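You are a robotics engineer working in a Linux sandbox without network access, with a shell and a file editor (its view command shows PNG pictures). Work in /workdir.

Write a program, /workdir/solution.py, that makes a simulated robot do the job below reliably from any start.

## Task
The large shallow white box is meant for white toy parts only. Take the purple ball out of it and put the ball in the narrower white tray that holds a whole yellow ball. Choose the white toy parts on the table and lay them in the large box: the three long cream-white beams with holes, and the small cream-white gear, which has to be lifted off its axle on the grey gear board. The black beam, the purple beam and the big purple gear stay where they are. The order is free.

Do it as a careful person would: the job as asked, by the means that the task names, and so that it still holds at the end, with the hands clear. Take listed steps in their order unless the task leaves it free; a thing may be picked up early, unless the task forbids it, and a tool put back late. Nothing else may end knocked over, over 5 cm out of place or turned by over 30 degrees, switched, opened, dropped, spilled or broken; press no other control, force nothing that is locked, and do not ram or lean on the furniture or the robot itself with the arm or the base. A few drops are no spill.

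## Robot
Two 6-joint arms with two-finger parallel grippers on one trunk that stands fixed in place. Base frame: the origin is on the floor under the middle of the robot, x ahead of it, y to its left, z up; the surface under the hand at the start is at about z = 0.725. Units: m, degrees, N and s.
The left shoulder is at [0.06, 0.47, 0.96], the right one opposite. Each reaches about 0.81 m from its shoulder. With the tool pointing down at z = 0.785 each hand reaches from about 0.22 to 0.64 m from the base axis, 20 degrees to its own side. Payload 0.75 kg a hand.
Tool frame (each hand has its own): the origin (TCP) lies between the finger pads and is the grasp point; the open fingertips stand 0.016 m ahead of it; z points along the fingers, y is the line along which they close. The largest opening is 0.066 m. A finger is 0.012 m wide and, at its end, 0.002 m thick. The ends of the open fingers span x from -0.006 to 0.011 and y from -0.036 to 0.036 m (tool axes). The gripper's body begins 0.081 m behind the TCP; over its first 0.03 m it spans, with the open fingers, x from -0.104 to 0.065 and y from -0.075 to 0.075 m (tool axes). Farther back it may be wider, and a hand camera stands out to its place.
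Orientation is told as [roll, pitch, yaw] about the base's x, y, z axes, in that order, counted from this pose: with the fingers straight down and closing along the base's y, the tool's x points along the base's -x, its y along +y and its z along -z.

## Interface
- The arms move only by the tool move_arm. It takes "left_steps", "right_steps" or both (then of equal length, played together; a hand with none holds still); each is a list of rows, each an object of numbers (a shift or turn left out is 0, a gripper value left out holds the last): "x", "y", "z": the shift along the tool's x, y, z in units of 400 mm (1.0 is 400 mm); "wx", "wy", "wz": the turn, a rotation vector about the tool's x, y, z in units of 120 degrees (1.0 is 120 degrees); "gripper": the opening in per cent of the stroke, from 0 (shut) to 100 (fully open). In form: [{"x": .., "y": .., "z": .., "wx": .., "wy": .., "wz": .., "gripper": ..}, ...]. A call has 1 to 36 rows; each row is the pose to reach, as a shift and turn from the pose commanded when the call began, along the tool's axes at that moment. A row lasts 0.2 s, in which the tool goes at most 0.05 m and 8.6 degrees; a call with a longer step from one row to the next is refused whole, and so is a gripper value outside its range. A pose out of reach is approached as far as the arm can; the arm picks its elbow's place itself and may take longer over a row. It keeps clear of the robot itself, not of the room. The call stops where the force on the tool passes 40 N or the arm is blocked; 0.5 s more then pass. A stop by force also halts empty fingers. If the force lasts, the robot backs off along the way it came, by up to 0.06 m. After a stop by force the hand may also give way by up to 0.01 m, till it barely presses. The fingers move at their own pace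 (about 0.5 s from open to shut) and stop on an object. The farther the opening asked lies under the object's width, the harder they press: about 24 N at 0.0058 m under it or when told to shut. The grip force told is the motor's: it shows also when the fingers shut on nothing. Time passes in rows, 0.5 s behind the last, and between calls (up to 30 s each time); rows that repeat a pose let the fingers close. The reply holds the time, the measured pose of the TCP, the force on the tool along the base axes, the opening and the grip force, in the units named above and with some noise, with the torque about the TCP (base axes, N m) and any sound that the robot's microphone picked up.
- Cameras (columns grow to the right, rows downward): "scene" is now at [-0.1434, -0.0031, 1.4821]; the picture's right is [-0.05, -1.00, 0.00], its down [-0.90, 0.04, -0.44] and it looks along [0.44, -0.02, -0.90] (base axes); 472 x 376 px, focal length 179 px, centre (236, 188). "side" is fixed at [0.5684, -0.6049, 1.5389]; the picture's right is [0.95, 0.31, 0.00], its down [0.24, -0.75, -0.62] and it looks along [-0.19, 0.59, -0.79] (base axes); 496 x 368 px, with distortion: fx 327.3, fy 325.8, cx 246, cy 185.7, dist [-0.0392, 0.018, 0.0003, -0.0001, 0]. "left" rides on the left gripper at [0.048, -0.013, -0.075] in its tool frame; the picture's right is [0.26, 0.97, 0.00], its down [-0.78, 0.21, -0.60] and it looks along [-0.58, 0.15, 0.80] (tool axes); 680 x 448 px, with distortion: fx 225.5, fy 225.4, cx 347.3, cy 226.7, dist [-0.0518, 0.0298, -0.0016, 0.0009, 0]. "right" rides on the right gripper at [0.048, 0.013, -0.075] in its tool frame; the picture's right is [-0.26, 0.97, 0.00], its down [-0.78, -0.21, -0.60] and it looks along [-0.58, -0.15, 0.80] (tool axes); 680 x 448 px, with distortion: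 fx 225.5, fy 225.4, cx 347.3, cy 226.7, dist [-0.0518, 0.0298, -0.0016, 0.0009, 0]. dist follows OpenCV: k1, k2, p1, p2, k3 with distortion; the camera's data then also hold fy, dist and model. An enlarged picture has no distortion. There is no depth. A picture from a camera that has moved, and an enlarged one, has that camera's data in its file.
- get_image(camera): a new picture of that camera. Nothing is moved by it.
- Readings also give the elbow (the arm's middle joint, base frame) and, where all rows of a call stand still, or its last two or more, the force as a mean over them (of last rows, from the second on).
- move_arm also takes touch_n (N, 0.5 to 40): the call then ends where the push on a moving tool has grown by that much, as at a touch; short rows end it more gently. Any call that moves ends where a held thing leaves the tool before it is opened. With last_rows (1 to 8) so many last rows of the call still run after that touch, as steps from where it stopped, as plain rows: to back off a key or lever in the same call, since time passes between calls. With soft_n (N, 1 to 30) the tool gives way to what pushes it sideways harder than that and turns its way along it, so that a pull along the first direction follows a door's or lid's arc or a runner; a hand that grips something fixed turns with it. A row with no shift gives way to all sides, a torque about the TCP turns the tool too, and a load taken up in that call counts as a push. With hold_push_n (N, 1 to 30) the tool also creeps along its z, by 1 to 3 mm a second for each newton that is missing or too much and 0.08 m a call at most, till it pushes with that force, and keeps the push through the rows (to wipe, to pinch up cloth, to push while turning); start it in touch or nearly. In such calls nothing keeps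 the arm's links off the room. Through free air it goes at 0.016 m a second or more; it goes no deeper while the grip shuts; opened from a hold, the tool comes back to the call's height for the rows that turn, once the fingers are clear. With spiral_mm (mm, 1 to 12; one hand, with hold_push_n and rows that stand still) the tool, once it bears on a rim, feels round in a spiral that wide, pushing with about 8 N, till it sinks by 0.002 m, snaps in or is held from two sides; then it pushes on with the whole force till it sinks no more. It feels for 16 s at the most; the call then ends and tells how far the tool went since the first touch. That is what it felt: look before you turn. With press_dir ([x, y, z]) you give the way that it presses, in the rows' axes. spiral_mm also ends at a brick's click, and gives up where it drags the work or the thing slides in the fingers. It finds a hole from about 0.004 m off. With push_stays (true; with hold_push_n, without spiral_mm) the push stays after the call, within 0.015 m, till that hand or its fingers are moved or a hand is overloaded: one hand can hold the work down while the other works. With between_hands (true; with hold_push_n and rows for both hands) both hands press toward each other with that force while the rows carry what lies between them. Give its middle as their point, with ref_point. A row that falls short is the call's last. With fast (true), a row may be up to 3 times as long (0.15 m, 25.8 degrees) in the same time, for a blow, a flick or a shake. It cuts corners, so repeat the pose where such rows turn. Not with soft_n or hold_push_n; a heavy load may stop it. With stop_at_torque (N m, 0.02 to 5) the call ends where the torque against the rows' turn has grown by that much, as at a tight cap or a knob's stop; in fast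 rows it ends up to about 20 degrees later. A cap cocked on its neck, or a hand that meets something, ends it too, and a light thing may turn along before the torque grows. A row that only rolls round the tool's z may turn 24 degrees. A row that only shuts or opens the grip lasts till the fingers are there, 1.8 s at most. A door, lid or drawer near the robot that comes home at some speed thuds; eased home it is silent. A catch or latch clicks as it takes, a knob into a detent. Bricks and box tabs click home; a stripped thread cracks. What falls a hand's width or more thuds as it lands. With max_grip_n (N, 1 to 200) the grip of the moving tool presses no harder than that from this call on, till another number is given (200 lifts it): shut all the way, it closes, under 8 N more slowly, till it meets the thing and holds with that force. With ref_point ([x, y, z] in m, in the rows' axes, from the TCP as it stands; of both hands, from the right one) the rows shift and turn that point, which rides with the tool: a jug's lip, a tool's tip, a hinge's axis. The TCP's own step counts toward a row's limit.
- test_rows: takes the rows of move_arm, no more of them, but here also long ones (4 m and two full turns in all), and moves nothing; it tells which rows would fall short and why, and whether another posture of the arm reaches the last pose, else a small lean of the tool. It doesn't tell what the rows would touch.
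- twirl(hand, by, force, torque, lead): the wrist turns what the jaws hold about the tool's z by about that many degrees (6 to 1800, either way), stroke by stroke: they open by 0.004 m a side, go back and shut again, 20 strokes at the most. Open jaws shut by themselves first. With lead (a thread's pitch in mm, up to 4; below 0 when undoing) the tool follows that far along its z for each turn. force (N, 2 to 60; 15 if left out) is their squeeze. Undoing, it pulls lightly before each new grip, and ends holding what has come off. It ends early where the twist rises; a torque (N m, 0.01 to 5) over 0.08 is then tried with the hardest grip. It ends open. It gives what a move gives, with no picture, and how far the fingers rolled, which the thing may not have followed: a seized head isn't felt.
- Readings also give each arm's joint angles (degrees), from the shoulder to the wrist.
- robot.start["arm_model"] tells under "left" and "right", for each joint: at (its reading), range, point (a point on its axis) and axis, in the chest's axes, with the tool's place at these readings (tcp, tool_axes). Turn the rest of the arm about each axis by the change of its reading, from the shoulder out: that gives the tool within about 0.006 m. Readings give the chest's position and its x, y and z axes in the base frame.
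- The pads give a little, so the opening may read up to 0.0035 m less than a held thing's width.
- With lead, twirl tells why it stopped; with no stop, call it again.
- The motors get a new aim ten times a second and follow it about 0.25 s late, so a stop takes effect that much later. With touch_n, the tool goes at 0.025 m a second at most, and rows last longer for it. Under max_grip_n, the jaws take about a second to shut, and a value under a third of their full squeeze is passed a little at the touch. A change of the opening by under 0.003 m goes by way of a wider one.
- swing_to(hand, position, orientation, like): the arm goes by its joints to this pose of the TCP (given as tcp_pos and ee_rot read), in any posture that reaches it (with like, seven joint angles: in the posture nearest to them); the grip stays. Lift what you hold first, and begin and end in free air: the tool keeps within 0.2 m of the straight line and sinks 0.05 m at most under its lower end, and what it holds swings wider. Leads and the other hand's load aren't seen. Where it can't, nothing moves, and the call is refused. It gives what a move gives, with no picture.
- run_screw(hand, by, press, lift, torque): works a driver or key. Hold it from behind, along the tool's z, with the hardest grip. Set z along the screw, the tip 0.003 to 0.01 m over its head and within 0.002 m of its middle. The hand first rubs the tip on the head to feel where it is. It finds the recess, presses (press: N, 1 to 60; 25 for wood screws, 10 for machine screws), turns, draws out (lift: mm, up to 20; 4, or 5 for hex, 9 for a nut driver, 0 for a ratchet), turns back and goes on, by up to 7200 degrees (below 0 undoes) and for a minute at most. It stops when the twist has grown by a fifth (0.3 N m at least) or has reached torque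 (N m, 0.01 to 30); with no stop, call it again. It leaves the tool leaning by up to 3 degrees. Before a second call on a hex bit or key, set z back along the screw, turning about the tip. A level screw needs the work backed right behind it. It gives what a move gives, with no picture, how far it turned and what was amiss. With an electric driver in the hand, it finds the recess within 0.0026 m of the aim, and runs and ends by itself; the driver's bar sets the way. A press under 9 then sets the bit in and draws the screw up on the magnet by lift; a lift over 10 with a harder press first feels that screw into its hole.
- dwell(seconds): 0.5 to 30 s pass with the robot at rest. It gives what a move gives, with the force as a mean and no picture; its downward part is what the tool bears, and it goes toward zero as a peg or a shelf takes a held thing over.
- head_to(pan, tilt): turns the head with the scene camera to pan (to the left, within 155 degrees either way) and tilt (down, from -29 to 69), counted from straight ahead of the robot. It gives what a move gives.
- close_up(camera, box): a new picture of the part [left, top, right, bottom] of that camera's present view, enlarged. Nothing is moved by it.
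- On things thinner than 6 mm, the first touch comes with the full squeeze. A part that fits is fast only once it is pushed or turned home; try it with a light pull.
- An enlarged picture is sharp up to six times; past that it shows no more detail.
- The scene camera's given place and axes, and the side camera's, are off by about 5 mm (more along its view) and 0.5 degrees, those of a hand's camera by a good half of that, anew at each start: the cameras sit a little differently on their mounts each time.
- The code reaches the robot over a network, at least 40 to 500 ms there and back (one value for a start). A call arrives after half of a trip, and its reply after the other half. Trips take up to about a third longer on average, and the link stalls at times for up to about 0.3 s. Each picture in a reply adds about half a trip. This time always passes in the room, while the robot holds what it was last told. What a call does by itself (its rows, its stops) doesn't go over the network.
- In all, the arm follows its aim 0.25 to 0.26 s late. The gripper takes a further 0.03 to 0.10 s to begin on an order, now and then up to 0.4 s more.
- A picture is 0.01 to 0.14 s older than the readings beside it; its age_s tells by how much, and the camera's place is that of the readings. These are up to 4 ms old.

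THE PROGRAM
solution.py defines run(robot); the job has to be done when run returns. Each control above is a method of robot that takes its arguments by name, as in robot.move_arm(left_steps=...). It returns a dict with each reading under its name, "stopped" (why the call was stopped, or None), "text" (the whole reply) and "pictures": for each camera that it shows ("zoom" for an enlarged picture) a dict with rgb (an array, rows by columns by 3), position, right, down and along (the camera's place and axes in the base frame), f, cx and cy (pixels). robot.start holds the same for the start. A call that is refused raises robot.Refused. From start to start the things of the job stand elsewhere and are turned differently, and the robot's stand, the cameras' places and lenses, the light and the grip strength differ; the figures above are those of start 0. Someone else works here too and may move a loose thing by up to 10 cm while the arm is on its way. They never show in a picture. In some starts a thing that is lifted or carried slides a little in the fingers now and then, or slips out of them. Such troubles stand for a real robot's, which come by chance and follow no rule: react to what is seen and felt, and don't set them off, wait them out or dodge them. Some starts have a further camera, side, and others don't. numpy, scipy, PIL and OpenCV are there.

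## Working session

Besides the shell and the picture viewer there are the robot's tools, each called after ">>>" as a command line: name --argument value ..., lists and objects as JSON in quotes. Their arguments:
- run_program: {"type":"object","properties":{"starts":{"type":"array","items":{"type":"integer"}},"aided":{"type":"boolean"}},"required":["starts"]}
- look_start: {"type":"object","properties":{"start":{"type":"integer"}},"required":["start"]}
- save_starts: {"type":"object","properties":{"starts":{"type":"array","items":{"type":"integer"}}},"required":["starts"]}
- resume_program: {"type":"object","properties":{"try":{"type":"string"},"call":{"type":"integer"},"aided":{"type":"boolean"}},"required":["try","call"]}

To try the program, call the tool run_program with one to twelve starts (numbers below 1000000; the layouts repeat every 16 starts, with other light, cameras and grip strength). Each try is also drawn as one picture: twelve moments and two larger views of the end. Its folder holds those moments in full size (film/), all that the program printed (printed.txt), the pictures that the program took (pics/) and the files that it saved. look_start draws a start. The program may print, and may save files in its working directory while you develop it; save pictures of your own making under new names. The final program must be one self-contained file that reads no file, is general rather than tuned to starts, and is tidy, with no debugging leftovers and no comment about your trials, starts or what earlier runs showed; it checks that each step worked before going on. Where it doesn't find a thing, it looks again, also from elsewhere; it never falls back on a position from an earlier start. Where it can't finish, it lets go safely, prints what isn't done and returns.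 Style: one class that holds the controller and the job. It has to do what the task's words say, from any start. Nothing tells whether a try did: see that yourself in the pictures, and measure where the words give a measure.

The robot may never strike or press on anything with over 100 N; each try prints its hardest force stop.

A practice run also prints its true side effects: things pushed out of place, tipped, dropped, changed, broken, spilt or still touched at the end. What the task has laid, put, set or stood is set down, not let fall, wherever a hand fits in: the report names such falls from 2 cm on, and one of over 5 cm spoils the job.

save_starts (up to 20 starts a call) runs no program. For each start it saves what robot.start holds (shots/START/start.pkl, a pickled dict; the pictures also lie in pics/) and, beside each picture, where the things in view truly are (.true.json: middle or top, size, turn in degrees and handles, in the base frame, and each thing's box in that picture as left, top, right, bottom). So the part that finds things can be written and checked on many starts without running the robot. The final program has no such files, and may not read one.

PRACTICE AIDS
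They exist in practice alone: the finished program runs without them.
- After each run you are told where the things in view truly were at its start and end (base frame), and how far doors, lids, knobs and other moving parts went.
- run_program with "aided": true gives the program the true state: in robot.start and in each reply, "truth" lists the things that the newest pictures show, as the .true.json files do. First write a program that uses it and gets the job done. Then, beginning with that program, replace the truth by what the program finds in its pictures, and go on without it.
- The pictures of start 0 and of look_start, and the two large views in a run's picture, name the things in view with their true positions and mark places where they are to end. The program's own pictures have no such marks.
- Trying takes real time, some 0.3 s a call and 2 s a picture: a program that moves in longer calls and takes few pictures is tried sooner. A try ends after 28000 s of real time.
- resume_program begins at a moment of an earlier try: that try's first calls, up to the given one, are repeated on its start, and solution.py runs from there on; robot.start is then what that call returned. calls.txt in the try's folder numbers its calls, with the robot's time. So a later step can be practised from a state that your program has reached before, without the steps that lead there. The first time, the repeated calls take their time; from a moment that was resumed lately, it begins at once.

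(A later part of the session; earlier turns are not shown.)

>>> run_program --starts '[0,3,4,7,11,13]' --aided true

```text
start 0: the program ran to its end; ended at 425 s after 261 calls; force stops 0; side effects: none; picture: runs/020_start0/film.png
truly, at the start (base frame, m): plastic ball middle [0.3, -0.07, 0.755], turned -90.0 degrees; white ball tray top [0.582, 0.204, 0.728], turned 57.0 degrees; long kit beam middle [0.261, -0.289, 0.729], turned -85.0 degrees; white empty parts tray top [0.3, -0.07, 0.728], turned -90.0 degrees; long kit beam middle [0.461, -0.331, 0.729], turned -105.0 degrees; long kit beam middle [0.38, -0.3, 0.729], turned -90.0 degrees; small gear middle [0.59, -0.105, 0.758], turned -90.0 degrees; empty parts tray middle [0.3, -0.07, 0.74], turned -90.0 degrees; long kit beam middle [0.29, -0.3, 0.729], turned -90.0 degrees; plastic ball middle [0.534, 0.16, 0.755], turned 59.0 degrees; big gear middle [0.59, -0.055, 0.758], turned -90.0 degrees; gear board middle [0.59, -0.08, 0.747], turned -90.0 degrees; ball tray middle [0.582, 0.204, 0.742], turned 57.0 degrees
truly, at the end (base frame, m): plastic ball middle [0.592, 0.228, 0.755], turned -75.0 degrees; white ball tray top [0.583, 0.204, 0.728], turned 57.0 degrees; long kit beam middle [0.251, -0.139, 0.747], turned -138.0 degrees; white empty parts tray top [0.298, -0.07, 0.728], turned -90.0 degrees; long kit beam middle [0.333, -0.068, 0.748], turned -168.0 degrees; long kit beam middle [0.354, -0.084, 0.733], turned -90.0 degrees; small gear middle [0.286, -0.012, 0.732], turned -44.0 degrees; printer front flap middle [0.52, 0.575, 0.935], turned to -0.0 degrees (shut 0.0, open 88.0); long kit beam middle [0.29, -0.3, 0.729], turned -90.0 degrees; print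 key middle [0.624, 0.427, 1.151], slid to -0.0 (shut 0.0, open 0.002); stop key middle [0.626, 0.394, 1.151], slid to -0.0 (shut 0.0, open 0.002); funnel middle [0.32, 0.64, 0.787], turned -90.0 degrees
truly, parts that move: printer front flap turns from 0 (shut) to 88 (open) degrees: -0 at the start, -0 to -0 on the way, -0 at the end; print key slides from 0 (shut) to 2 (open) mm: -0 at the start, -0 to -0 on the way, -0 at the end; stop key slides from 0 (shut) to 2 (open) mm: -0 at the start, -0 to -0 on the way, -0 at the end; printer power switch turns from 0 (shut) to 24 (open) degrees: 24 at the start, 24 to 24 on the way, 24 at the end; printer paper drawer slides from 0 (shut) to 310 (open) mm: 0 at the start, 0 to 0 on the way, 0 at the end
Trying again: it slipped out of the fingers
Trying again: it slipped out of the fingers
Trying again: it slipped out of the fingers
Trying again: no arm can bring the beam there
Trying again: no arm can bring the beam there
Trying again: it slipped out of the fingers
Trying again: the gear does not lie between the fingers

start 3: the program ran to its end; ended at 334 s after 223 calls; force stops 0; side effects: gear small was dropped, not set down; long kit beam was let fall 3 cm into its place; small gear was let fall 6 cm into its place; picture: runs/020_start3/film.png
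truly, at the start (base frame, m): plastic ball middle [0.38, -0.164, 0.755], turned -90.0 degrees; white ball tray top [0.562, 0.063, 0.728], turned -91.0 degrees; long kit beam middle [0.254, -0.392, 0.729], turned -62.0 degrees; white empty parts tray top [0.38, -0.164, 0.728], turned -90.0 degrees; long kit beam middle [0.6, -0.333, 0.729], turned -75.0 degrees; long kit beam middle [0.561, -0.436, 0.729], turned -175.0 degrees; small gear middle [0.59, -0.155, 0.758], turned -90.0 degrees; empty parts tray middle [0.38, -0.164, 0.74], turned -90.0 degrees; long kit beam middle [0.37, -0.394, 0.729], turned -90.0 degrees; ball tray middle [0.562, 0.063, 0.742], turned -91.0 degrees; big gear middle [0.59, -0.105, 0.758], turned -90.0 degrees; plastic ball middle [0.579, 0.125, 0.755], turned -89.0 degrees; gear board middle [0.59, -0.13, 0.747], turned -90.0 degrees
truly, at the end (base frame, m): plastic ball middle [0.537, 0.043, 0.755], turned -55.0 degrees; white ball tray top [0.563, 0.062, 0.728], turned -91.0 degrees; long kit beam middle [0.376, -0.094, 0.733], turned -1.0 degrees; white empty parts tray top [0.38, -0.164, 0.728], turned -90.0 degrees; long kit beam middle [0.404, -0.205, 0.733], turned 37.0 degrees; long kit beam middle [0.379, -0.13, 0.733], turned 179.0 degrees; small gear middle [0.404, -0.171, 0.732], turned -138.0 degrees; printer front flap middle [0.52, 0.525, 0.935], turned to -0.0 degrees (shut 0.0, open 88.0); long kit beam middle [0.37, -0.394, 0.729], turned -90.0 degrees; funnel middle [0.32, 0.59, 0.787], turned -90.0 degrees; print key middle [0.624, 0.377, 1.151], slid to -0.0 (shut 0.0, open 0.002); stop key middle [0.626, 0.344, 1.151], slid to -0.0 (shut 0.0, open 0.002); printer power switch middle [0.52, 0.341, 0.791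], turned to 24.0 degrees (shut 0.0, open 24.0); empty parts tray middle [0.38, -0.164, 0.74], turned -90.0 degrees
truly, parts that move: printer front flap turns from 0 (shut) to 88 (open) degrees: -0 at the start, -0 to -0 on the way, -0 at the end; print key slides from 0 (shut) to 2 (open) mm: -0 at the start, -0 to -0 on the way, -0 at the end; stop key slides from 0 (shut) to 2 (open) mm: -0 at the start, -0 to -0 on the way, -0 at the end; printer power switch turns from 0 (shut) to 24 (open) degrees: 24 at the start, 24 to 24 on the way, 24 at the end
Trying again: it slipped out of the fingers
Trying again: it slipped out of the fingers
Trying again: it slipped out of the fingers
Trying again: it slipped out of the fingers

start 4: the program ran to its end; ended at 1167 s after 521 calls; force stops 0; side effects: long beam was dropped, not set down; gear small was dropped, not set down; long kit beam was let fall 5 cm into its place; small gear was let fall 6 cm into its place; picture: runs/020_start4/film.png
truly, at the start (base frame, m): plastic ball middle [0.255, 0.156, 0.755], turned -45.0 degrees; white ball tray top [0.297, 0.479, 0.728], turned 3.0 degrees; long kit beam middle [0.385, -0.071, 0.729], turned -61.0 degrees; white empty parts tray top [0.255, 0.156, 0.728], turned -45.0 degrees; long kit beam middle [0.532, 0.176, 0.729], turned 18.0 degrees; long kit beam middle [0.474, 0.049, 0.729], turned -45.0 degrees; small gear middle [0.492, 0.343, 0.758], turned -45.0 degrees; long kit beam middle [0.41, -0.014, 0.729], turned -45.0 degrees; empty parts tray middle [0.255, 0.156, 0.74], turned -45.0 degrees; big gear middle [0.456, 0.379, 0.758], turned -45.0 degrees; ball tray middle [0.297, 0.479, 0.742], turned 3.0 degrees; plastic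 ball middle [0.234, 0.492, 0.755], turned 5.0 degrees; gear board middle [0.474, 0.361, 0.747], turned -45.0 degrees; long kit beam middle [0.523, 0.495, 0.729], turned -55.0 degrees; stop key middle [0.164, 0.721, 1.151], slid to -0.0 (shut 0.0, open 0.002)
truly, at the end (base frame, m): plastic ball middle [0.291, 0.477, 0.755], turned -21.0 degrees; white ball tray top [0.297, 0.479, 0.728], turned 3.0 degrees; long kit beam middle [0.301, 0.117, 0.747], turned -49.0 degrees; white empty parts tray top [0.255, 0.155, 0.728], turned -45.0 degrees; long kit beam middle [0.275, 0.17, 0.733], turned -50.0 degrees; long kit beam middle [0.302, 0.186, 0.733], turned -50.0 degrees; small gear middle [0.318, 0.147, 0.74], turned -26.0 degrees; stop key middle [0.164, 0.721, 1.151], slid to -0.0 (shut 0.0, open 0.002); plastic ball middle [0.233, 0.491, 0.755], turned 6.0 degrees; ball tray middle [0.297, 0.479, 0.742], turned 3.0 degrees; big gear middle [0.456, 0.379, 0.758], turned -45.0 degrees; gear board middle [0.474, 0.361, 0.747], turned -45.0 degrees; empty parts tray middle [0.255, 0.155, 0.74], turned -45.0 degrees
truly, parts that move: stop key slides from 0 (shut) to 2 (open) mm: -0 at the start, -0 to -0 on the way, -0 at the end; printer paper drawer slides from 0 (shut) to 310 (open) mm: 0 at the start, 0 to 0 on the way, 0 at the end; printer front flap turns from 0 (shut) to 88 (open) degrees: -0 at the start, -0 to -0 on the way, -0 at the end
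Trying again: it slipped out of the fingers
Trying again: it slipped out of the fingers
Trying again: it slipped out of the fingers
Trying again: it slipped out of the fingers
Trying again: no arm can bring the beam there
Trying again: the beam is not where the map has it
Trying again: it slipped out of the fingers
Trying again: the beam is not where the map has it
Trying again: no arm can bring the beam there
Trying again: no arm can bring the beam there
Trying again: no arm can bring the beam there
Trying again: the beam is not where the map has it
Trying again: no arm can bring the beam there
Trying again: the beam is not where the map has it
Trying again: no arm can bring the beam there
Trying again: no arm can bring the beam there
Trying again: no arm can bring the beam there
Trying again: the beam is not where the map has it
Trying again: no arm can bring the beam there
Not done: a white beam into the large box
Not done: the white gear into the large box

start 7: the program ran to its end; ended at 384 s after 273 calls; force stops 0; side effects: none; picture: runs/020_start7/film.png
truly, at the start (base frame, m): plastic ball middle [0.268, 0.169, 0.755], turned -45.0 degrees; white ball tray top [0.295, 0.474, 0.728], turned -61.0 degrees; long kit beam middle [0.368, -0.048, 0.729], turned 141.0 degrees; white empty parts tray top [0.268, 0.169, 0.728], turned -45.0 degrees; long kit beam middle [0.631, 0.176, 0.729], turned 13.0 degrees; long kit beam middle [0.487, 0.063, 0.729], turned -45.0 degrees; small gear middle [0.492, 0.343, 0.758], turned -45.0 degrees; big gear middle [0.456, 0.379, 0.758], turned -45.0 degrees; ball tray middle [0.295, 0.474, 0.742], turned -61.0 degrees; plastic ball middle [0.278, 0.537, 0.755], turned -59.0 degrees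; long kit beam middle [0.424, -0.001, 0.729], turned -45.0 degrees; empty parts tray middle [0.268, 0.169, 0.74], turned -45.0 degrees; gear board middle [0.474, 0.361, 0.747], turned -45.0 degrees; long kit beam middle [0.523, 0.495, 0.729], turned -55.0 degrees
truly, at the end (base frame, m): plastic ball middle [0.306, 0.43, 0.755], turned -49.0 degrees; white ball tray top [0.295, 0.474, 0.728], turned -61.0 degrees; long kit beam middle [0.325, 0.109, 0.733], turned 44.0 degrees; white empty parts tray top [0.269, 0.17, 0.728], turned -45.0 degrees; long kit beam middle [0.283, 0.151, 0.733], turned 44.0 degrees; long kit beam middle [0.309, 0.13, 0.733], turned -136.0 degrees; small gear middle [0.268, 0.217, 0.732], turned 13.0 degrees; plastic ball middle [0.279, 0.537, 0.755], turned -59.0 degrees; ball tray middle [0.295, 0.474, 0.742], turned -61.0 degrees; big gear middle [0.458, 0.378, 0.758], turned -42.0 degrees; gear board middle [0.476, 0.361, 0.747], turned -44.0 degrees; empty parts tray middle [0.269, 0.17, 0.74], turned -45.0 degrees
truly, parts that move: printer power switch turns from 0 (shut) to 24 (open) degrees: 24 at the start, 24 to 24 on the way, 24 at the end
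Trying again: it slipped out of the fingers
Trying again: it slipped out of the fingers
Trying again: it slipped out of the fingers

start 11: the program ran to its end; ended at 359 s after 245 calls; force stops 0; side effects: long kit beam was let fall 4 cm into its place; picture: runs/020_start11/film.png
truly, at the start (base frame, m): plastic ball middle [0.301, 0.13, 0.755], turned -90.0 degrees; white ball tray top [0.48, 0.393, 0.728], turned 170.0 degrees; long kit beam middle [0.224, -0.137, 0.729], turned -60.0 degrees; white empty parts tray top [0.301, 0.13, 0.728], turned -90.0 degrees; long kit beam middle [0.48, -0.073, 0.729], turned 0.0 degrees; long kit beam middle [0.468, -0.133, 0.729], turned -7.0 degrees; small gear middle [0.59, 0.095, 0.758], turned -90.0 degrees; long kit beam middle [0.291, -0.1, 0.729], turned -90.0 degrees; empty parts tray middle [0.301, 0.13, 0.74], turned -90.0 degrees; plastic ball middle [0.539, 0.367, 0.755], turned 172.0 degrees; ball tray middle [0.48, 0.393, 0.742], turned 170.0 degrees; big gear middle [0.59, 0.145, 0.758], turned -90.0 degrees; gear board middle [0.59, 0.12, 0.747], turned -90.0 degrees
truly, at the end (base frame, m): plastic ball middle [0.456, 0.397, 0.755], turned -45.0 degrees; white ball tray top [0.48, 0.393, 0.728], turned 170.0 degrees; long kit beam middle [0.327, 0.118, 0.739], turned -86.0 degrees; white empty parts tray top [0.302, 0.127, 0.728], turned -90.0 degrees; long kit beam middle [0.302, 0.09, 0.733], turned 3.0 degrees; long kit beam middle [0.304, 0.052, 0.733], turned 0.0 degrees; small gear middle [0.351, 0.171, 0.732], turned -25.0 degrees; ball tray middle [0.48, 0.393, 0.742], turned 170.0 degrees; plastic ball middle [0.539, 0.367, 0.755], turned 172.0 degrees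; printer power switch middle [0.521, 0.591, 0.791], turned to 24.0 degrees (shut 0.0, open 24.0); empty parts tray middle [0.302, 0.127, 0.74], turned -90.0 degrees
truly, parts that move: printer power switch turns from 0 (shut) to 24 (open) degrees: 24 at the start, 24 to 24 on the way, 24 at the end; printer front flap turns from 0 (shut) to 88 (open) degrees: -0 at the start, -0 to -0 on the way, -0 at the end; printer paper drawer slides from 0 (shut) to 310 (open) mm: 0 at the start, 0 to 0 on the way, 0 at the end
Trying again: it slipped out of the fingers
Trying again: it slipped out of the fingers
Trying again: it slipped out of the fingers

start 13: the program ran to its end; ended at 933 s after 476 calls; force stops 0; side effects: ball was dropped, not set down; gear small was dropped, not set down; plastic ball was let fall 5 cm into its place; long kit beam was let fall 3 cm into its place; small gear was let fall 6 cm into its place; picture: runs/020_start13/film.png
truly, at the start (base frame, m): plastic ball middle [0.38, -0.042, 0.755], turned -90.0 degrees; white ball tray top [0.542, 0.264, 0.728], turned -7.0 degrees; long kit beam middle [0.309, -0.261, 0.729], turned 68.0 degrees; white empty parts tray top [0.38, -0.042, 0.728], turned -90.0 degrees; long kit beam middle [0.584, -0.189, 0.729], turned 5.0 degrees; long kit beam middle [0.49, -0.247, 0.729], turned -175.0 degrees; small gear middle [0.59, -0.105, 0.758], turned -90.0 degrees; long kit beam middle [0.37, -0.272, 0.729], turned -90.0 degrees; empty parts tray middle [0.38, -0.042, 0.74], turned -90.0 degrees; big gear middle [0.59, -0.055, 0.758], turned -90.0 degrees; gear board middle [0.59, -0.08, 0.747], turned -90.0 degrees; plastic ball middle [0.482, 0.288, 0.755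], turned -5.0 degrees; ball tray middle [0.542, 0.264, 0.742], turned -7.0 degrees; sponge middle [0.73, -0.3, 0.741]
truly, at the end (base frame, m): plastic ball middle [0.546, 0.237, 0.755], turned -106.0 degrees; white ball tray top [0.542, 0.264, 0.728], turned -7.0 degrees; long kit beam middle [0.345, -0.06, 0.733], turned 85.0 degrees; white empty parts tray top [0.376, -0.032, 0.728], turned -90.0 degrees; long kit beam middle [0.384, -0.052, 0.733], turned 89.0 degrees; long kit beam middle [0.316, -0.033, 0.733], turned -92.0 degrees; small gear middle [0.5, -0.041, 0.728], turned -69.0 degrees; printer front flap middle [0.52, 0.575, 0.935], turned to -0.0 degrees (shut 0.0, open 88.0); print key middle [0.624, 0.427, 1.151], slid to -0.0 (shut 0.0, open 0.002); stop key middle [0.626, 0.394, 1.151], slid to -0.0 (shut 0.0, open 0.002); long kit beam middle [0.37, -0.272, 0.729], turned -90.0 degrees; printer power switch middle [0.52, 0.391, 0.791], turned to 24.0 degrees (shut 0.0, open 24.0); funnel middle [0.32, 0.64, 0.787], turned -90.0 degrees; plastic ball middle [0.482, 0.288, 0.755], turned -5.0 degrees
truly, parts that move: printer front flap turns from 0 (shut) to 88 (open) degrees: -0 at the start, -0 to -0 on the way, -0 at the end; print key slides from 0 (shut) to 2 (open) mm: -0 at the start, -0 to -0 on the way, -0 at the end; stop key slides from 0 (shut) to 2 (open) mm: -0 at the start, -0 to -0 on the way, -0 at the end; printer power switch turns from 0 (shut) to 24 (open) degrees: 24 at the start, 24 to 24 on the way, 24 at the end; printer paper drawer slides from 0 (shut) to 310 (open) mm: 0 at the start, 0 to 0 on the way, 0 at the end
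Trying again: it slipped out of the fingers
Trying again: the beam does not lie between the fingers
Trying again: the beam does not lie between the fingers
Trying again: it slipped out of the fingers
Trying again: it slipped out of the fingers
Trying again: no arm can bring the beam there
Trying again: no arm can bring the beam there
Trying again: no arm can bring the beam there
Trying again: it slipped out of the fingers
Trying again: the beam is not where the map has it
Trying again: it slipped out of the fingers
Trying again: no arm can bring the beam there
Trying again: no arm can bring the beam there
Trying again: no arm can bring the beam there
Trying again: no arm can bring the beam there
Trying again: no arm can bring the beam there
Trying again: no arm can bring the beam there
Not done: a white beam into the large box
Not done: the white gear into the large box
```

```bash
cd /workdir && cat > sv.sh <<'EOF'
#!/bin/sh
# compact trace: sv.sh RUN FROM TO
awk -v a=${2:-0} -v b=${3:-9999} '$1>=a && $1<=b' /workdir/runs/$1/trace.txt | grep -E "${4:-FAULT|PLAN|LAID|TROUBLE|MOVED|SCOUT|CRASH|SURVEY}" | sed -E 's/  */ /g; s/(box|tray|yellow ball|big gear|ball)\([^)]*\) ?//g; s/\|0.00,0.00//g; s/\[[^]]*\] pitch/p/' | cut -c1-220
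EOF
chmod +x sv.sh; echo == 0; ./sv.sh 020_start0 130; echo == 13; ./sv.sh 020_start13 60 620
```

```text
== 0
 153.4 FAULT drop at [ 0.283 -0.13 0.788]
 157.4 TROUBLE it slipped out of the fingers pic 30
 165.2 SURVEY pic 31 gear(0.585,-0.101,0|0.98,0.92) beam(0.374,-0.297,90|0.98,1.00) beam(0.456,-0.328,75|0.99,0.90) beam(0.271,-0.116,50)
 165.2 PLAN beam box 2.54 right p 0 roll 0 head 90
 214.9 LAID beam [ 0.345 -0.082 0.728] 90 pic 39
 220.5 SURVEY pic 40 gear(0.585,-0.101,-0|0.98,0.91) beam(0.456,-0.328,76|0.99,0.90) beam(0.348,-0.080,90) beam(0.271,-0.114,50)
 220.5 PLAN beam box 5.17 right p 0 roll 0 head 76
 252.0 FAULT drop at [ 0.334 -0.081 0.788]
 256.0 TROUBLE it slipped out of the fingers pic 44
 264.7 SURVEY pic 45 gear(0.585,-0.101,0|0.98,0.91) beam(0.348,-0.084,92) beam(0.272,-0.116,50)
 264.7 SCOUT
 273.8 SURVEY pic 46 gear(0.585,-0.101,0|0.98,0.91) beam(0.172,-0.278,90|0.75,0.95) beam(0.348,-0.084,92) beam(0.272,-0.116,50)
 273.8 PLAN beam box inf None
 273.8 TROUBLE no arm can bring the beam there pic 48
 280.6 SURVEY pic 49 gear(0.585,-0.101,-0|0.98,0.92) beam(0.348,-0.085,92) beam(0.273,-0.115,50)
 280.6 SCOUT
 289.2 SURVEY pic 50 gear(0.585,-0.101,-0|0.98,0.92) beam(0.173,-0.304,90|0.75,0.97) beam(0.348,-0.085,92) beam(0.273,-0.115,50)
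 289.2 PLAN beam box inf None
 289.2 TROUBLE no arm can bring the beam there pic 52
 296.0 SURVEY pic 53 gear(0.585,-0.101,-0|0.98,0.92) beam(0.348,-0.085,92) beam(0.272,-0.116,50)
 296.0 SCOUT
 304.0 SURVEY pic 54 gear(0.585,-0.101,-0|0.98,0.92) beam(0.172,-0.279,90|0.75,0.93) beam(0.348,-0.085,92) beam(0.272,-0.116,50)
 309.9 SURVEY pic 55 gear(0.585,-0.101,-0|0.98,0.92) beam(0.172,-0.279,90|0.75,0.93) beam(0.297,-0.081,39) beam(0.344,-0.081,90) beam(0.317,-0.060,18)
 309.9 PLAN gear box 5.59 right p 28 roll -11 head 90
 331.9 FAULT drop at [ 0.512 -0.077 0.803]
 335.3 TROUBLE it slipped out of the fingers pic 60
 345.7 SURVEY pic 61 gear(0.499,-0.078,0|1.00,1.00) beam(0.297,-0.081,39) beam(0.344,-0.081,90) beam(0.317,-0.060,18)
 345.7 PLAN gear box 0.18 right p 12 roll 0 head 37
 361.7 TROUBLE the gear does not lie between the fingers pic 65
 371.8 SURVEY pic 66 gear(0.458,-0.004,-0|1.00,1.00) beam(0.297,-0.081,39) beam(0.344,-0.081,90) beam(0.317,-0.060,18)
 371.8 PLAN gear box 0.39 right p 20 roll 0 head 45
 418.3 LAID gear [ 0.273 -0.009 0.728] 0 pic 74
 424.3 SURVEY pic 75 beam(0.297,-0.081,39) beam(0.344,-0.081,90) beam(0.317,-0.060,18) gear(0.278,-0.009,0)
== 13
 70.0 SURVEY pic 13 gear(0.596,-0.098,-0|0.98,0.95) beam(0.590,-0.183,5|0.99,1.00) beam(0.497,-0.241,5|0.99,1.00) beam(0.314,-0.256,68|0.99,0.97) 
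 70.0 PLAN beam box 1.58 right p 15 roll 0 head 5
 85.8 PLAN beam box 1.64 right p 15 roll 0 head 5
 99.0 TROUBLE the beam does not lie between the fingers pic 22
 109.3 SURVEY pic 23 gear(0.596,-0.098,-0|0.98,0.96) beam(0.590,-0.183,5|1.00,1.00) beam(0.497,-0.241,5|0.99,1.00) beam(0.314,-0.256,68|0.99,0.97) 
 109.3 PLAN beam box 3.64 right p 15 roll 0 head 5
 126.8 TROUBLE the beam does not lie between the fingers pic 27
 136.9 SURVEY pic 28 gear(0.596,-0.098,0|0.98,0.96) beam(0.590,-0.183,5|1.00,1.00) beam(0.497,-0.241,5|0.99,1.00) beam(0.314,-0.256,68|0.99,0.98) 
 136.9 PLAN beam box 1.3 right p 0 roll 0 head 5
 167.6 FAULT drop at [ 0.461 -0.203 0.792]
 170.8 TROUBLE it slipped out of the fingers pic 32
 179.8 SURVEY pic 33 gear(0.596,-0.098,0|0.98,0.95) beam(0.591,-0.183,5|1.00,1.00) beam(0.467,-0.203,36|0.99,1.00) beam(0.314,-0.255,68|0.99,0.93) 
 179.8 PLAN beam box 1.29 right p 0 roll 0 head 36
 227.6 LAID beam [ 0.325 -0.036 0.728] 90 pic 41
 233.6 SURVEY pic 42 gear(0.596,-0.098,0|0.98,0.95) beam(0.590,-0.183,5|1.00,1.00) beam(0.314,-0.256,68|0.99,0.97) beam(0.325,-0.034,87)
 233.6 PLAN beam box 1.46 right p 0 roll 0 head 68
 265.8 FAULT drop at [ 0.355 -0.064 0.787]
 269.0 TROUBLE it slipped out of the fingers pic 46
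 278.0 SURVEY pic 47 gear(0.596,-0.098,0|0.98,0.95) beam(0.590,-0.183,5|0.99,1.00) beam(0.353,-0.066,84) beam(0.325,-0.035,87)
 278.0 SCOUT
 287.7 SURVEY pic 48 gear(0.596,-0.098,0|0.98,0.95) beam(0.590,-0.183,5|0.99,1.00) beam(0.181,-0.557,92|0.78,0.98) beam(0.353,-0.066,84) beam(0.325,-0.035,87)
 287.7 PLAN beam box inf None
 287.7 TROUBLE no arm can bring the beam there pic 50
 294.3 SURVEY pic 51 gear(0.596,-0.098,0|0.98,0.97) beam(0.590,-0.183,5|1.00,1.00) beam(0.354,-0.063,86) beam(0.325,-0.034,87)
 294.3 SCOUT
 302.5 SURVEY pic 52 gear(0.596,-0.098,0|0.98,0.97) beam(0.590,-0.183,5|1.00,1.00) beam(0.354,-0.063,86) beam(0.325,-0.034,87)
 309.2 SURVEY pic 53 gear(0.596,-0.098,0|0.98,0.97) beam(0.590,-0.183,5|1.00,1.00) beam(0.354,-0.063,86) beam(0.325,-0.034,87)
 315.2 SURVEY pic 54 gear(0.596,-0.098,0|0.98,0.97) beam(0.590,-0.183,5|1.00,1.00) beam(0.354,-0.063,86) beam(0.325,-0.034,87)
 318.8 SURVEY pic 55 gear(0.596,-0.098,0|0.98,0.97) beam(0.590,-0.183,5|1.00,1.00) beam(0.354,-0.063,86) beam(0.325,-0.034,87)
 331.1 SURVEY pic 56 gear(0.596,-0.098,0|0.98,0.97) beam(0.590,-0.183,5|1.00,1.00) beam(0.354,-0.063,86) beam(0.325,-0.034,87)
 338.0 SURVEY pic 57 gear(0.596,-0.098,0|0.98,0.97) beam(0.590,-0.183,5|1.00,1.00) beam(0.539,0.338,173|0.70,1.00) beam(0.354,-0.063,86) beam(0.325,-0.034,87)
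 338.0 PLAN beam box inf None
 338.0 TROUBLE no arm can bring the beam there pic 59
 344.5 SURVEY pic 60 gear(0.596,-0.098,0|0.98,0.95) beam(0.590,-0.183,5|1.00,1.00) beam(0.353,-0.067,84) beam(0.325,-0.036,87)
 344.5 SCOUT
 354.5 SURVEY pic 61 gear(0.596,-0.098,0|0.98,0.95) beam(0.590,-0.183,5|1.00,1.00) beam(0.353,-0.067,84) beam(0.325,-0.036,87)
 360.8 SURVEY pic 62 gear(0.596,-0.098,0|0.98,0.95) beam(0.590,-0.183,5|1.00,1.00) beam(0.353,-0.067,84) beam(0.325,-0.036,87)
 366.9 SURVEY pic 63 gear(0.596,-0.098,0|0.98,0.95) beam(0.590,-0.183,5|1.00,1.00) beam(0.353,-0.067,84) beam(0.325,-0.036,87)
 370.7 SURVEY pic 64 gear(0.596,-0.098,0|0.98,0.95) beam(0.590,-0.183,5|1.00,1.00) beam(0.353,-0.067,84) beam(0.325,-0.036,87)
 382.4 SURVEY pic 65 gear(0.596,-0.098,0|0.98,0.95) beam(0.590,-0.183,5|1.00,1.00) beam(0.353,-0.067,84) beam(0.325,-0.036,87)
 389.1 SURVEY pic 66 gear(0.596,-0.098,0|0.98,0.95) beam(0.590,-0.183,5|1.00,1.00) beam(0.539,0.338,173|0.71,1.00) beam(0.353,-0.067,84) beam(0.325,-0.036,87)
 389.1 PLAN beam box inf None
 389.1 TROUBLE no arm can bring the beam there pic 68
 395.5 SURVEY pic 69 gear(0.596,-0.098,-0|0.98,0.96) beam(0.590,-0.183,5|0.99,1.00) beam(0.325,-0.036,87) beam(0.353,-0.067,84)
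 395.5 SCOUT
 403.7 SURVEY pic 70 gear(0.596,-0.098,-0|0.98,0.96) beam(0.590,-0.183,5|0.99,1.00) beam(0.325,-0.036,87) beam(0.353,-0.067,84)
 409.9 SURVEY pic 71 gear(0.596,-0.098,-0|0.98,0.96) beam(0.590,-0.183,5|0.99,1.00) beam(0.325,-0.036,87) beam(0.353,-0.067,84)
 415.9 SURVEY pic 72 gear(0.596,-0.098,-0|0.98,0.96) beam(0.590,-0.183,5|0.99,1.00) beam(0.325,-0.036,87) beam(0.353,-0.067,84)
 419.5 SURVEY pic 73 gear(0.596,-0.098,-0|0.98,0.96) beam(0.590,-0.183,5|0.99,1.00) beam(0.325,-0.036,87) beam(0.353,-0.067,84)
 430.3 SURVEY pic 74 gear(0.596,-0.098,-0|0.98,0.96) beam(0.590,-0.183,5|0.99,1.00) beam(0.325,-0.036,87) beam(0.353,-0.067,84)
 437.1 SURVEY pic 75 gear(0.596,-0.098,-0|0.98,0.96) beam(0.590,-0.183,5|0.99,1.00) beam(0.539,0.338,173|0.70,1.00) beam(0.325,-0.036,87) beam(0.353,-0.067,84)
 441.0 SURVEY pic 76 gear(0.596,-0.098,-0|0.98,0.96) beam(0.590,-0.183,5|0.99,1.00) beam(0.539,0.338,173|0.70,1.00) beam(0.325,-0.036,87) beam(0.353,-0.067,84)
 443.9 SURVEY pic 77 gear(0.596,-0.098,-0|0.98,0.96) beam(0.590,-0.183,5|0.99,1.00) beam(0.539,0.338,173|0.70,1.00) beam(0.325,-0.036,87) beam(0.353,-0.067,84)
 450.1 PLAN gear box 5.59 right p 32 roll -10 head 95
 477.7 FAULT drop at [ 0.503 -0.043 0.802]
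 481.1 TROUBLE it slipped out of the fingers pic 82
 490.1 SURVEY pic 83 beam(0.590,-0.183,5|1.00,1.00) beam(0.353,-0.066,84) beam(0.325,-0.036,87)
 490.1 PLAN beam box 4.26 right p 40 roll 0 head 5
 502.2 TROUBLE the beam is not where the map has it pic 86
 512.0 SURVEY pic 87 beam(0.590,-0.183,5|0.99,1.00) beam(0.352,-0.063,84) beam(0.325,-0.035,87)
 512.0 PLAN beam box 5.87 right p 15 roll 0 head 5
 546.8 FAULT drop at [ 0.478 -0.122 0.811]
 550.0 TROUBLE it slipped out of the fingers pic 91
 558.6 SURVEY pic 92 beam(0.509,-0.134,80|0.86,0.95) beam(0.353,-0.066,84) beam(0.325,-0.035,87)
 558.6 PLAN beam box 3.61 right p 35 roll 0 head 80
 595.1 MOVED box [-7. 8. 0.] 0.3
 615.3 LAID beam [ 0.384 -0.052 0.728] 90 pic 103
```

```bash
cd /workdir && ls && wc -l src/*.py && cat build.sh && cat src/job.py
```

```text
ana.py
ana2.py
ana3.py
ana4.py
build.sh
dev.py
exp_motion.py
mont.py
pics
runs
shots
solution.py
src
src_011
src_018
start0
sub.py
sv.sh
t1.py
t10.py
t11.py
t12.py
t13.py
t14.py
t15.py
t16.py
t17.py
t18.py
t19.py
t2.py
t20.py
t21.py
t3.py
t4.py
t5.py
t6.py
t7.py
t8.py
t9.py
tool_truth.py
tr.sh
v
   56 src/calib.py
   50 src/exp_collect.py
  153 src/head.py
  233 src/job.py
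  151 src/motion.py
  189 src/plan.py
  200 src/survey.py
   77 src/tail_dev.py
   18 src/tail_exp.py
  111 src/tail_fault.py
  264 src/vision.py
 1502 total
#!/bin/sh
cd /workdir/src && cat head.py motion.py vision.py calib.py survey.py plan.py job.py tail_${1:-dev}.py > ../solution.py && cd .. && python3 -c "import solution" && wc -l solution.py

    # ---------------------------------------------------------------- steps of the job

    @staticmethod
    def require(condition, trouble):
        if not condition:
            raise RuntimeError(trouble)

    def holds(self, hand, kind=None):
        """Whether the fingers press on anything, or on something as wide as a thing of this kind."""
        width = self.state[hand + "_width"]
        fits = kind is None or -0.0065 < width - SHAPES[kind][1] < (-0.0006 if kind == "ball" else 0.004)
        return fits and width > 0.0025 and self.state[hand + "_grip_force"] > 5

    def travel(self, hand, place, axes, thing=None, load=None):
        """Bring the tool to a pose over whatever is in the way; it stops short if its load tips in the fingers."""
        for goal, goal_axes in self.route(hand, place, axes, thing, load) + [(place, axes)]:
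            now, now_axes = self.pose(hand)
            if np.linalg.norm(goal - now) > 0.003 or np.abs(goal_axes - now_axes).max() > 0.03:
                held = thing and self.holds(hand, thing["kind"])
                stopped = self.go(hand, goal, goal_axes, speed=0.12 if thing else 0.18, within=0.008)
                self.require(not thing or self.holds(hand), "it slipped out of the fingers")
                if held and not self.holds(hand, thing["kind"]):
                    return False
                self.require(not stopped, f"the arm was stopped on its way: {stopped}")
        return True

    def park(self, hand):
        """Raise the hand beside the head camera's view."""
        place, axes = self.pose(hand)
        goal = np.array([0.25, 0.40 * SIDE[hand], 1.08]) + self.shift[hand]
        if np.linalg.norm(goal - place) > 0.03:
            if place[2] < 0.86:
                self.go(hand, np.r_[place[:2], 0.87], axes, within=0.02)
            self.travel(hand, goal, turn(2, -0.35 * SIDE[hand]) @ POINT_DOWN)

    def sight(self, hand, thing):
        """Find a thing of the map again with the hand's camera."""
        kind, views = thing["kind"], [self.shoot(hand, NEAR)]
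        if thing.get("leaning"):
            found = [self.slid(beam, thing) for beam in self.find_laid(views)
                     if beam["kind"] == kind and abs(wrap(beam["yaw"] - thing["yaw"], np.pi)) < 0.3]
            found = [beam for beam in found if outside(thing, beam["place"]) < 0.015]
        else:
            views = self.without(views, [self.box] if kind == "beam" else [])
            radius = 0.04 if self.setbacks(thing) else 0.025
            found = self.find(views, kind, thing["place"][2], thing, radius, height_doubt=GRIPS[kind].height_doubt)
            found = self.sure(found, 0.6, 0.6)
        self.require(found, f"the {kind} is not where the map has it")
        return min(found, key=lambda seen: np.linalg.norm(seen["place"] - thing["place"]))

    @staticmethod
    def slid(seen, beam):
        """A beam as seen, slid along itself to be level with where the map has it."""
        along = turn(2, seen["yaw"])[:, 0]
        return dict(seen, place=seen["place"] - along * (along @ (seen["place"] - beam["place"])))

    def take(self, hand, thing, place, axes):
        """Aim at a thing with the hand's camera, from afar and from close by, grip it and lift it a little."""
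        kind = thing["kind"]
        opening, _, hover, height_doubt = GRIPS[kind]

        def aim(seen):
            angle = wrap(seen["yaw"] - thing["yaw"], np.pi)
            moved = seen["place"] + turn(2, angle) @ (place - thing["place"]), turn(2, angle) @ axes
            thing.update(place=seen["place"], yaw=thing["yaw"] + angle)
            return moved

        self.grip(hand, OPENING)
        self.travel(hand, place + axes @ [0.02 if kind == "beam" else 0.0, 0, -0.08], axes)
        place, axes = aim(self.sight(hand, thing))
        self.grip(hand, opening)
        hover += 0.02 if thing.get("leaning") else 0.0
        self.require(not self.go(hand, place + hover * UP, axes, speed=0.1, within=0.003), "the hand met something")
        if not thing.get("leaning"):
            view = self.shoot(hand, NEAR)
            seen = self.fit([view], thing, 0.007, height_doubt, yaw_doubt=0.03)
            self.require(seen["matched"] > 0.5, f"the {kind} does not lie between the fingers")
            place, axes = aim(self.slid(seen, thing) if kind == "beam" else seen)
        self.go(hand, place + 0.8 * hover * UP, axes, speed=0.05, within=0.002)
        if kind == "ball" or thing.get("seated"):
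            self.go(hand, place, axes, speed=0.04, within=0.003)
        else:
            self.touch_down(hand, place, axes)
        self.require(self.pose(hand)[0][2] - place[2] < 0.012, "the fingers stood on something")
        self.grip(hand, 0.0)
        self.require(self.holds(hand, None if kind == "gear" else kind), f"the fingers did not get the {kind}")
        self.laid = [part for part in self.laid if part is not thing]
        gripped = self.pose(hand)
        self.go(hand, gripped[0] + 0.024 * UP, gripped[1], speed=0.03)
        self.require(self.holds(hand), f"the {kind} did not come up")
        if thing.get("seated"):
            self.check_board(hand, thing, view, gripped)
        return place, axes

    def check_board(self, hand, gear, view, gripped):
        """See that the board stayed on the table when the gear was lifted; if it came along, set it back."""
        lifted = dict(gear, place=gear["place"] + self.pose(hand)[0] - gripped[0])
        views = self.without([view], [gear]) + self.without([self.shoot(hand, NEAR)], [lifted])
        if self.resemblance(views, self.board[0]) < 0.5:
            self.touch_down(hand, *gripped)
            self.require(self.pose(hand)[0][2] - gripped[0][2] > 0.006, "the gear stuck on its axle")
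            self.go(hand, gripped[0] + 0.024 * UP, gripped[1], speed=0.03)
        self.board.append(make_thing("axle", *gear["place"][:2], TABLE))

    def put(self, hand, thing, place, axes, container, toward=None):
        """Carry a thing that was gripped at this tool pose into a container, set it down and draw back."""
        kind = thing["kind"]
        for _ in range(5):
            hang = 0.0 if self.holds(hand, kind) else 0.03
            load = self.load_points(thing, place + hang * UP, axes)
            _, goal, goal_axes, rest = self.best_spot(hand, thing, place, axes, container, toward)
            if self.travel(hand, goal + (hang + SHAPES[container["kind"]][3] + 0.012) * UP, goal_axes, thing, load):
                container, before = self.refresh(container), container
                if container is before:
                    break
        self.go(hand, goal + (hang + 0.018) * UP, goal_axes, speed=0.05, within=0.004)
        self.touch_down(hand, goal + hang * UP, goal_axes, hang + 0.012)
        self.grip(hand, min(OPENING, self.state[hand + "_width"] + 0.015))
        self.go(hand, goal + (hang + 0.04) * UP, goal_axes, speed=0.06, within=0.01)
        if kind != "ball":
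            self.go(hand, goal + 0.02 * UP + goal_axes @ [0.02, 0, -0.09], goal_axes, within=0.01)
            self.grip(hand, OPENING)
            self.check_laid(hand, rest)

    def check_laid(self, hand, rest):
        """See with the hand's camera that a white part lies where it was set down, and note it."""
        found = [thing for thing in self.find_laid([self.shoot(hand, WIDE)]) if thing["kind"] == rest["kind"]]
        self.require(any(outside(rest, thing["place"]) < 0.014 for thing in found), f"no {rest['kind']} is seen there")
        self.laid.append(rest)

    def let_go(self, hand):
        """Lower whatever a hand holds until it rests, and open the fingers."""
        if self.holds(hand):
            place, axes = self.pose(hand)
            self.touch_down(hand, place - 0.012 * UP, axes, place[2] - TABLE)
        self.grip(hand, min(OPENING, self.state[hand + "_width"] + 0.015))

    def transfer(self, thing, container, attempt):
        """Bring one thing into its container; a ball that no one arm can bring over is first set nearer in the box."""
        cost, hand, place, axes = self.best_grasp(thing, container)
        toward = None
        if thing["kind"] == "ball" and cost > AWKWARD and self.relays < 2:
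            last = min(SIDE, key=lambda side: np.linalg.norm(container["place"] - self.shoulder[side]))
            relay = self.best_grasp(thing, self.box, [side for side in SIDE if side != last], self.shoulder[last])
            if relay[0] < cost:
                (cost, hand, place, axes), container, toward = relay, self.box, self.shoulder[last]
        self.require(hand, f"no arm can bring the {thing['kind']} there")
        self.park("left" if hand == "right" else "right")
        if hand not in self.calibrated:
            self.calibrate(hand)
            _, hand, place, axes = self.best_grasp(thing, container, [hand], toward)
            self.require(hand, f"no arm can bring the {thing['kind']} there")
        attempt["axes"] = axes
        place, axes = self.take(hand, thing, place, axes)
        self.relays += toward is not None
        self.put(hand, thing, place, axes, container, toward)

    def scout(self):
        """Look from the hands' cameras for what the head camera cannot see, until the next task can be begun."""
        for hand, places in SCOUTING.items():
            if hand not in self.calibrated and self.box:
                self.calibrate(hand)
            self.grip(hand, OPENING)
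            for x, y in places + ((self.box["place"][:2],) if self.box else ()):
                target = np.array([x, y, TABLE])
                axes = self.attitudes(hand, target, np.arange(-90, 91, 15), np.arange(-25, 41, 5))
                stands = target - axes @ (0.33 * turn(1, -np.radians(12)) @ UP + CAMERA)
                cost = self.cost(hand, stands, axes, OPENING) + 30 * np.maximum(0.30 - (stands + axes @ CAMERA)[:, 0], 0)
                k = np.argmin(cost + self.lean(hand, target, axes))
                self.travel(hand, stands[k], axes[k])
                self.add_to_map([self.shoot(hand, WIDE)])
                if not self.lacks_sight():
                    return
            self.park(hand)
        self.fruitless_searches += 1

    def setbacks(self, thing):
        """The earlier tries that went wrong on a thing where it lies now."""
        return [tried for tried in self.failed if tried["kind"] == thing["kind"] and outside(tried, thing["place"]) < 0.01]

    def open_tasks(self):
        """What is still to be done, as its name, the thing (None if it is not in sight) and its container.

        A task that went wrong twice, or whose thing was looked for in vain, waits for the others.
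        """
        tasks = []
        if not self.ball_is_home():
            tasks.append(("the purple ball into the ball tray", self.ball, self.tray))
        kinds = [thing["kind"] for thing in self.laid]
        missing = 3 - kinds.count("beam") - sum(len(self.setbacks(beam)) < 2 for beam in self.beams)
        beams = [part for part in self.laid if part.get("leaning")] + self.beams + [None] * missing
        tasks += [("a white beam into the large box", beam, self.box) for beam in beams]
        if self.gear or "gear" not in kinds:
            tasks.append(("the white gear into the large box", self.gear, self.box))
        return sorted(tasks, key=lambda task: len(self.setbacks(task[1])) // 2 if all(task) else self.fruitless_searches)

    def lacks_sight(self):
        return any(not all(task) for task in self.open_tasks()[:1])

    def do_next_task(self):
        """Map the table and move one thing; returns False when there is nothing left that can be done."""
        for hand in SIDE:
            self.park(hand)
        self.survey()
        if self.lacks_sight() and self.fruitless_searches < 3:
            self.scout()
        for _, thing, container in filter(all, self.open_tasks()):
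            if len(self.setbacks(thing)) < 5:
                attempt = dict(thing, axes=np.zeros((3, 3)))
                try:
                    self.transfer(thing, container, attempt)
                except Exception:
                    self.failed.append(attempt)
                    raise
                return True
        return False

    def work(self):
        for _ in range(24):
            try:
                if not self.levelled:
                    self.level_head()
                if not self.do_next_task():
                    break
            except Exception as trouble:
                print("Trying again:", trouble)
                for hand in SIDE:
                    self.let_go(hand)
        for hand in SIDE:
            self.park(hand)
        for name in dict.fromkeys(name for name, _, _ in self.open_tasks()):
            print("Not done:", name)
```

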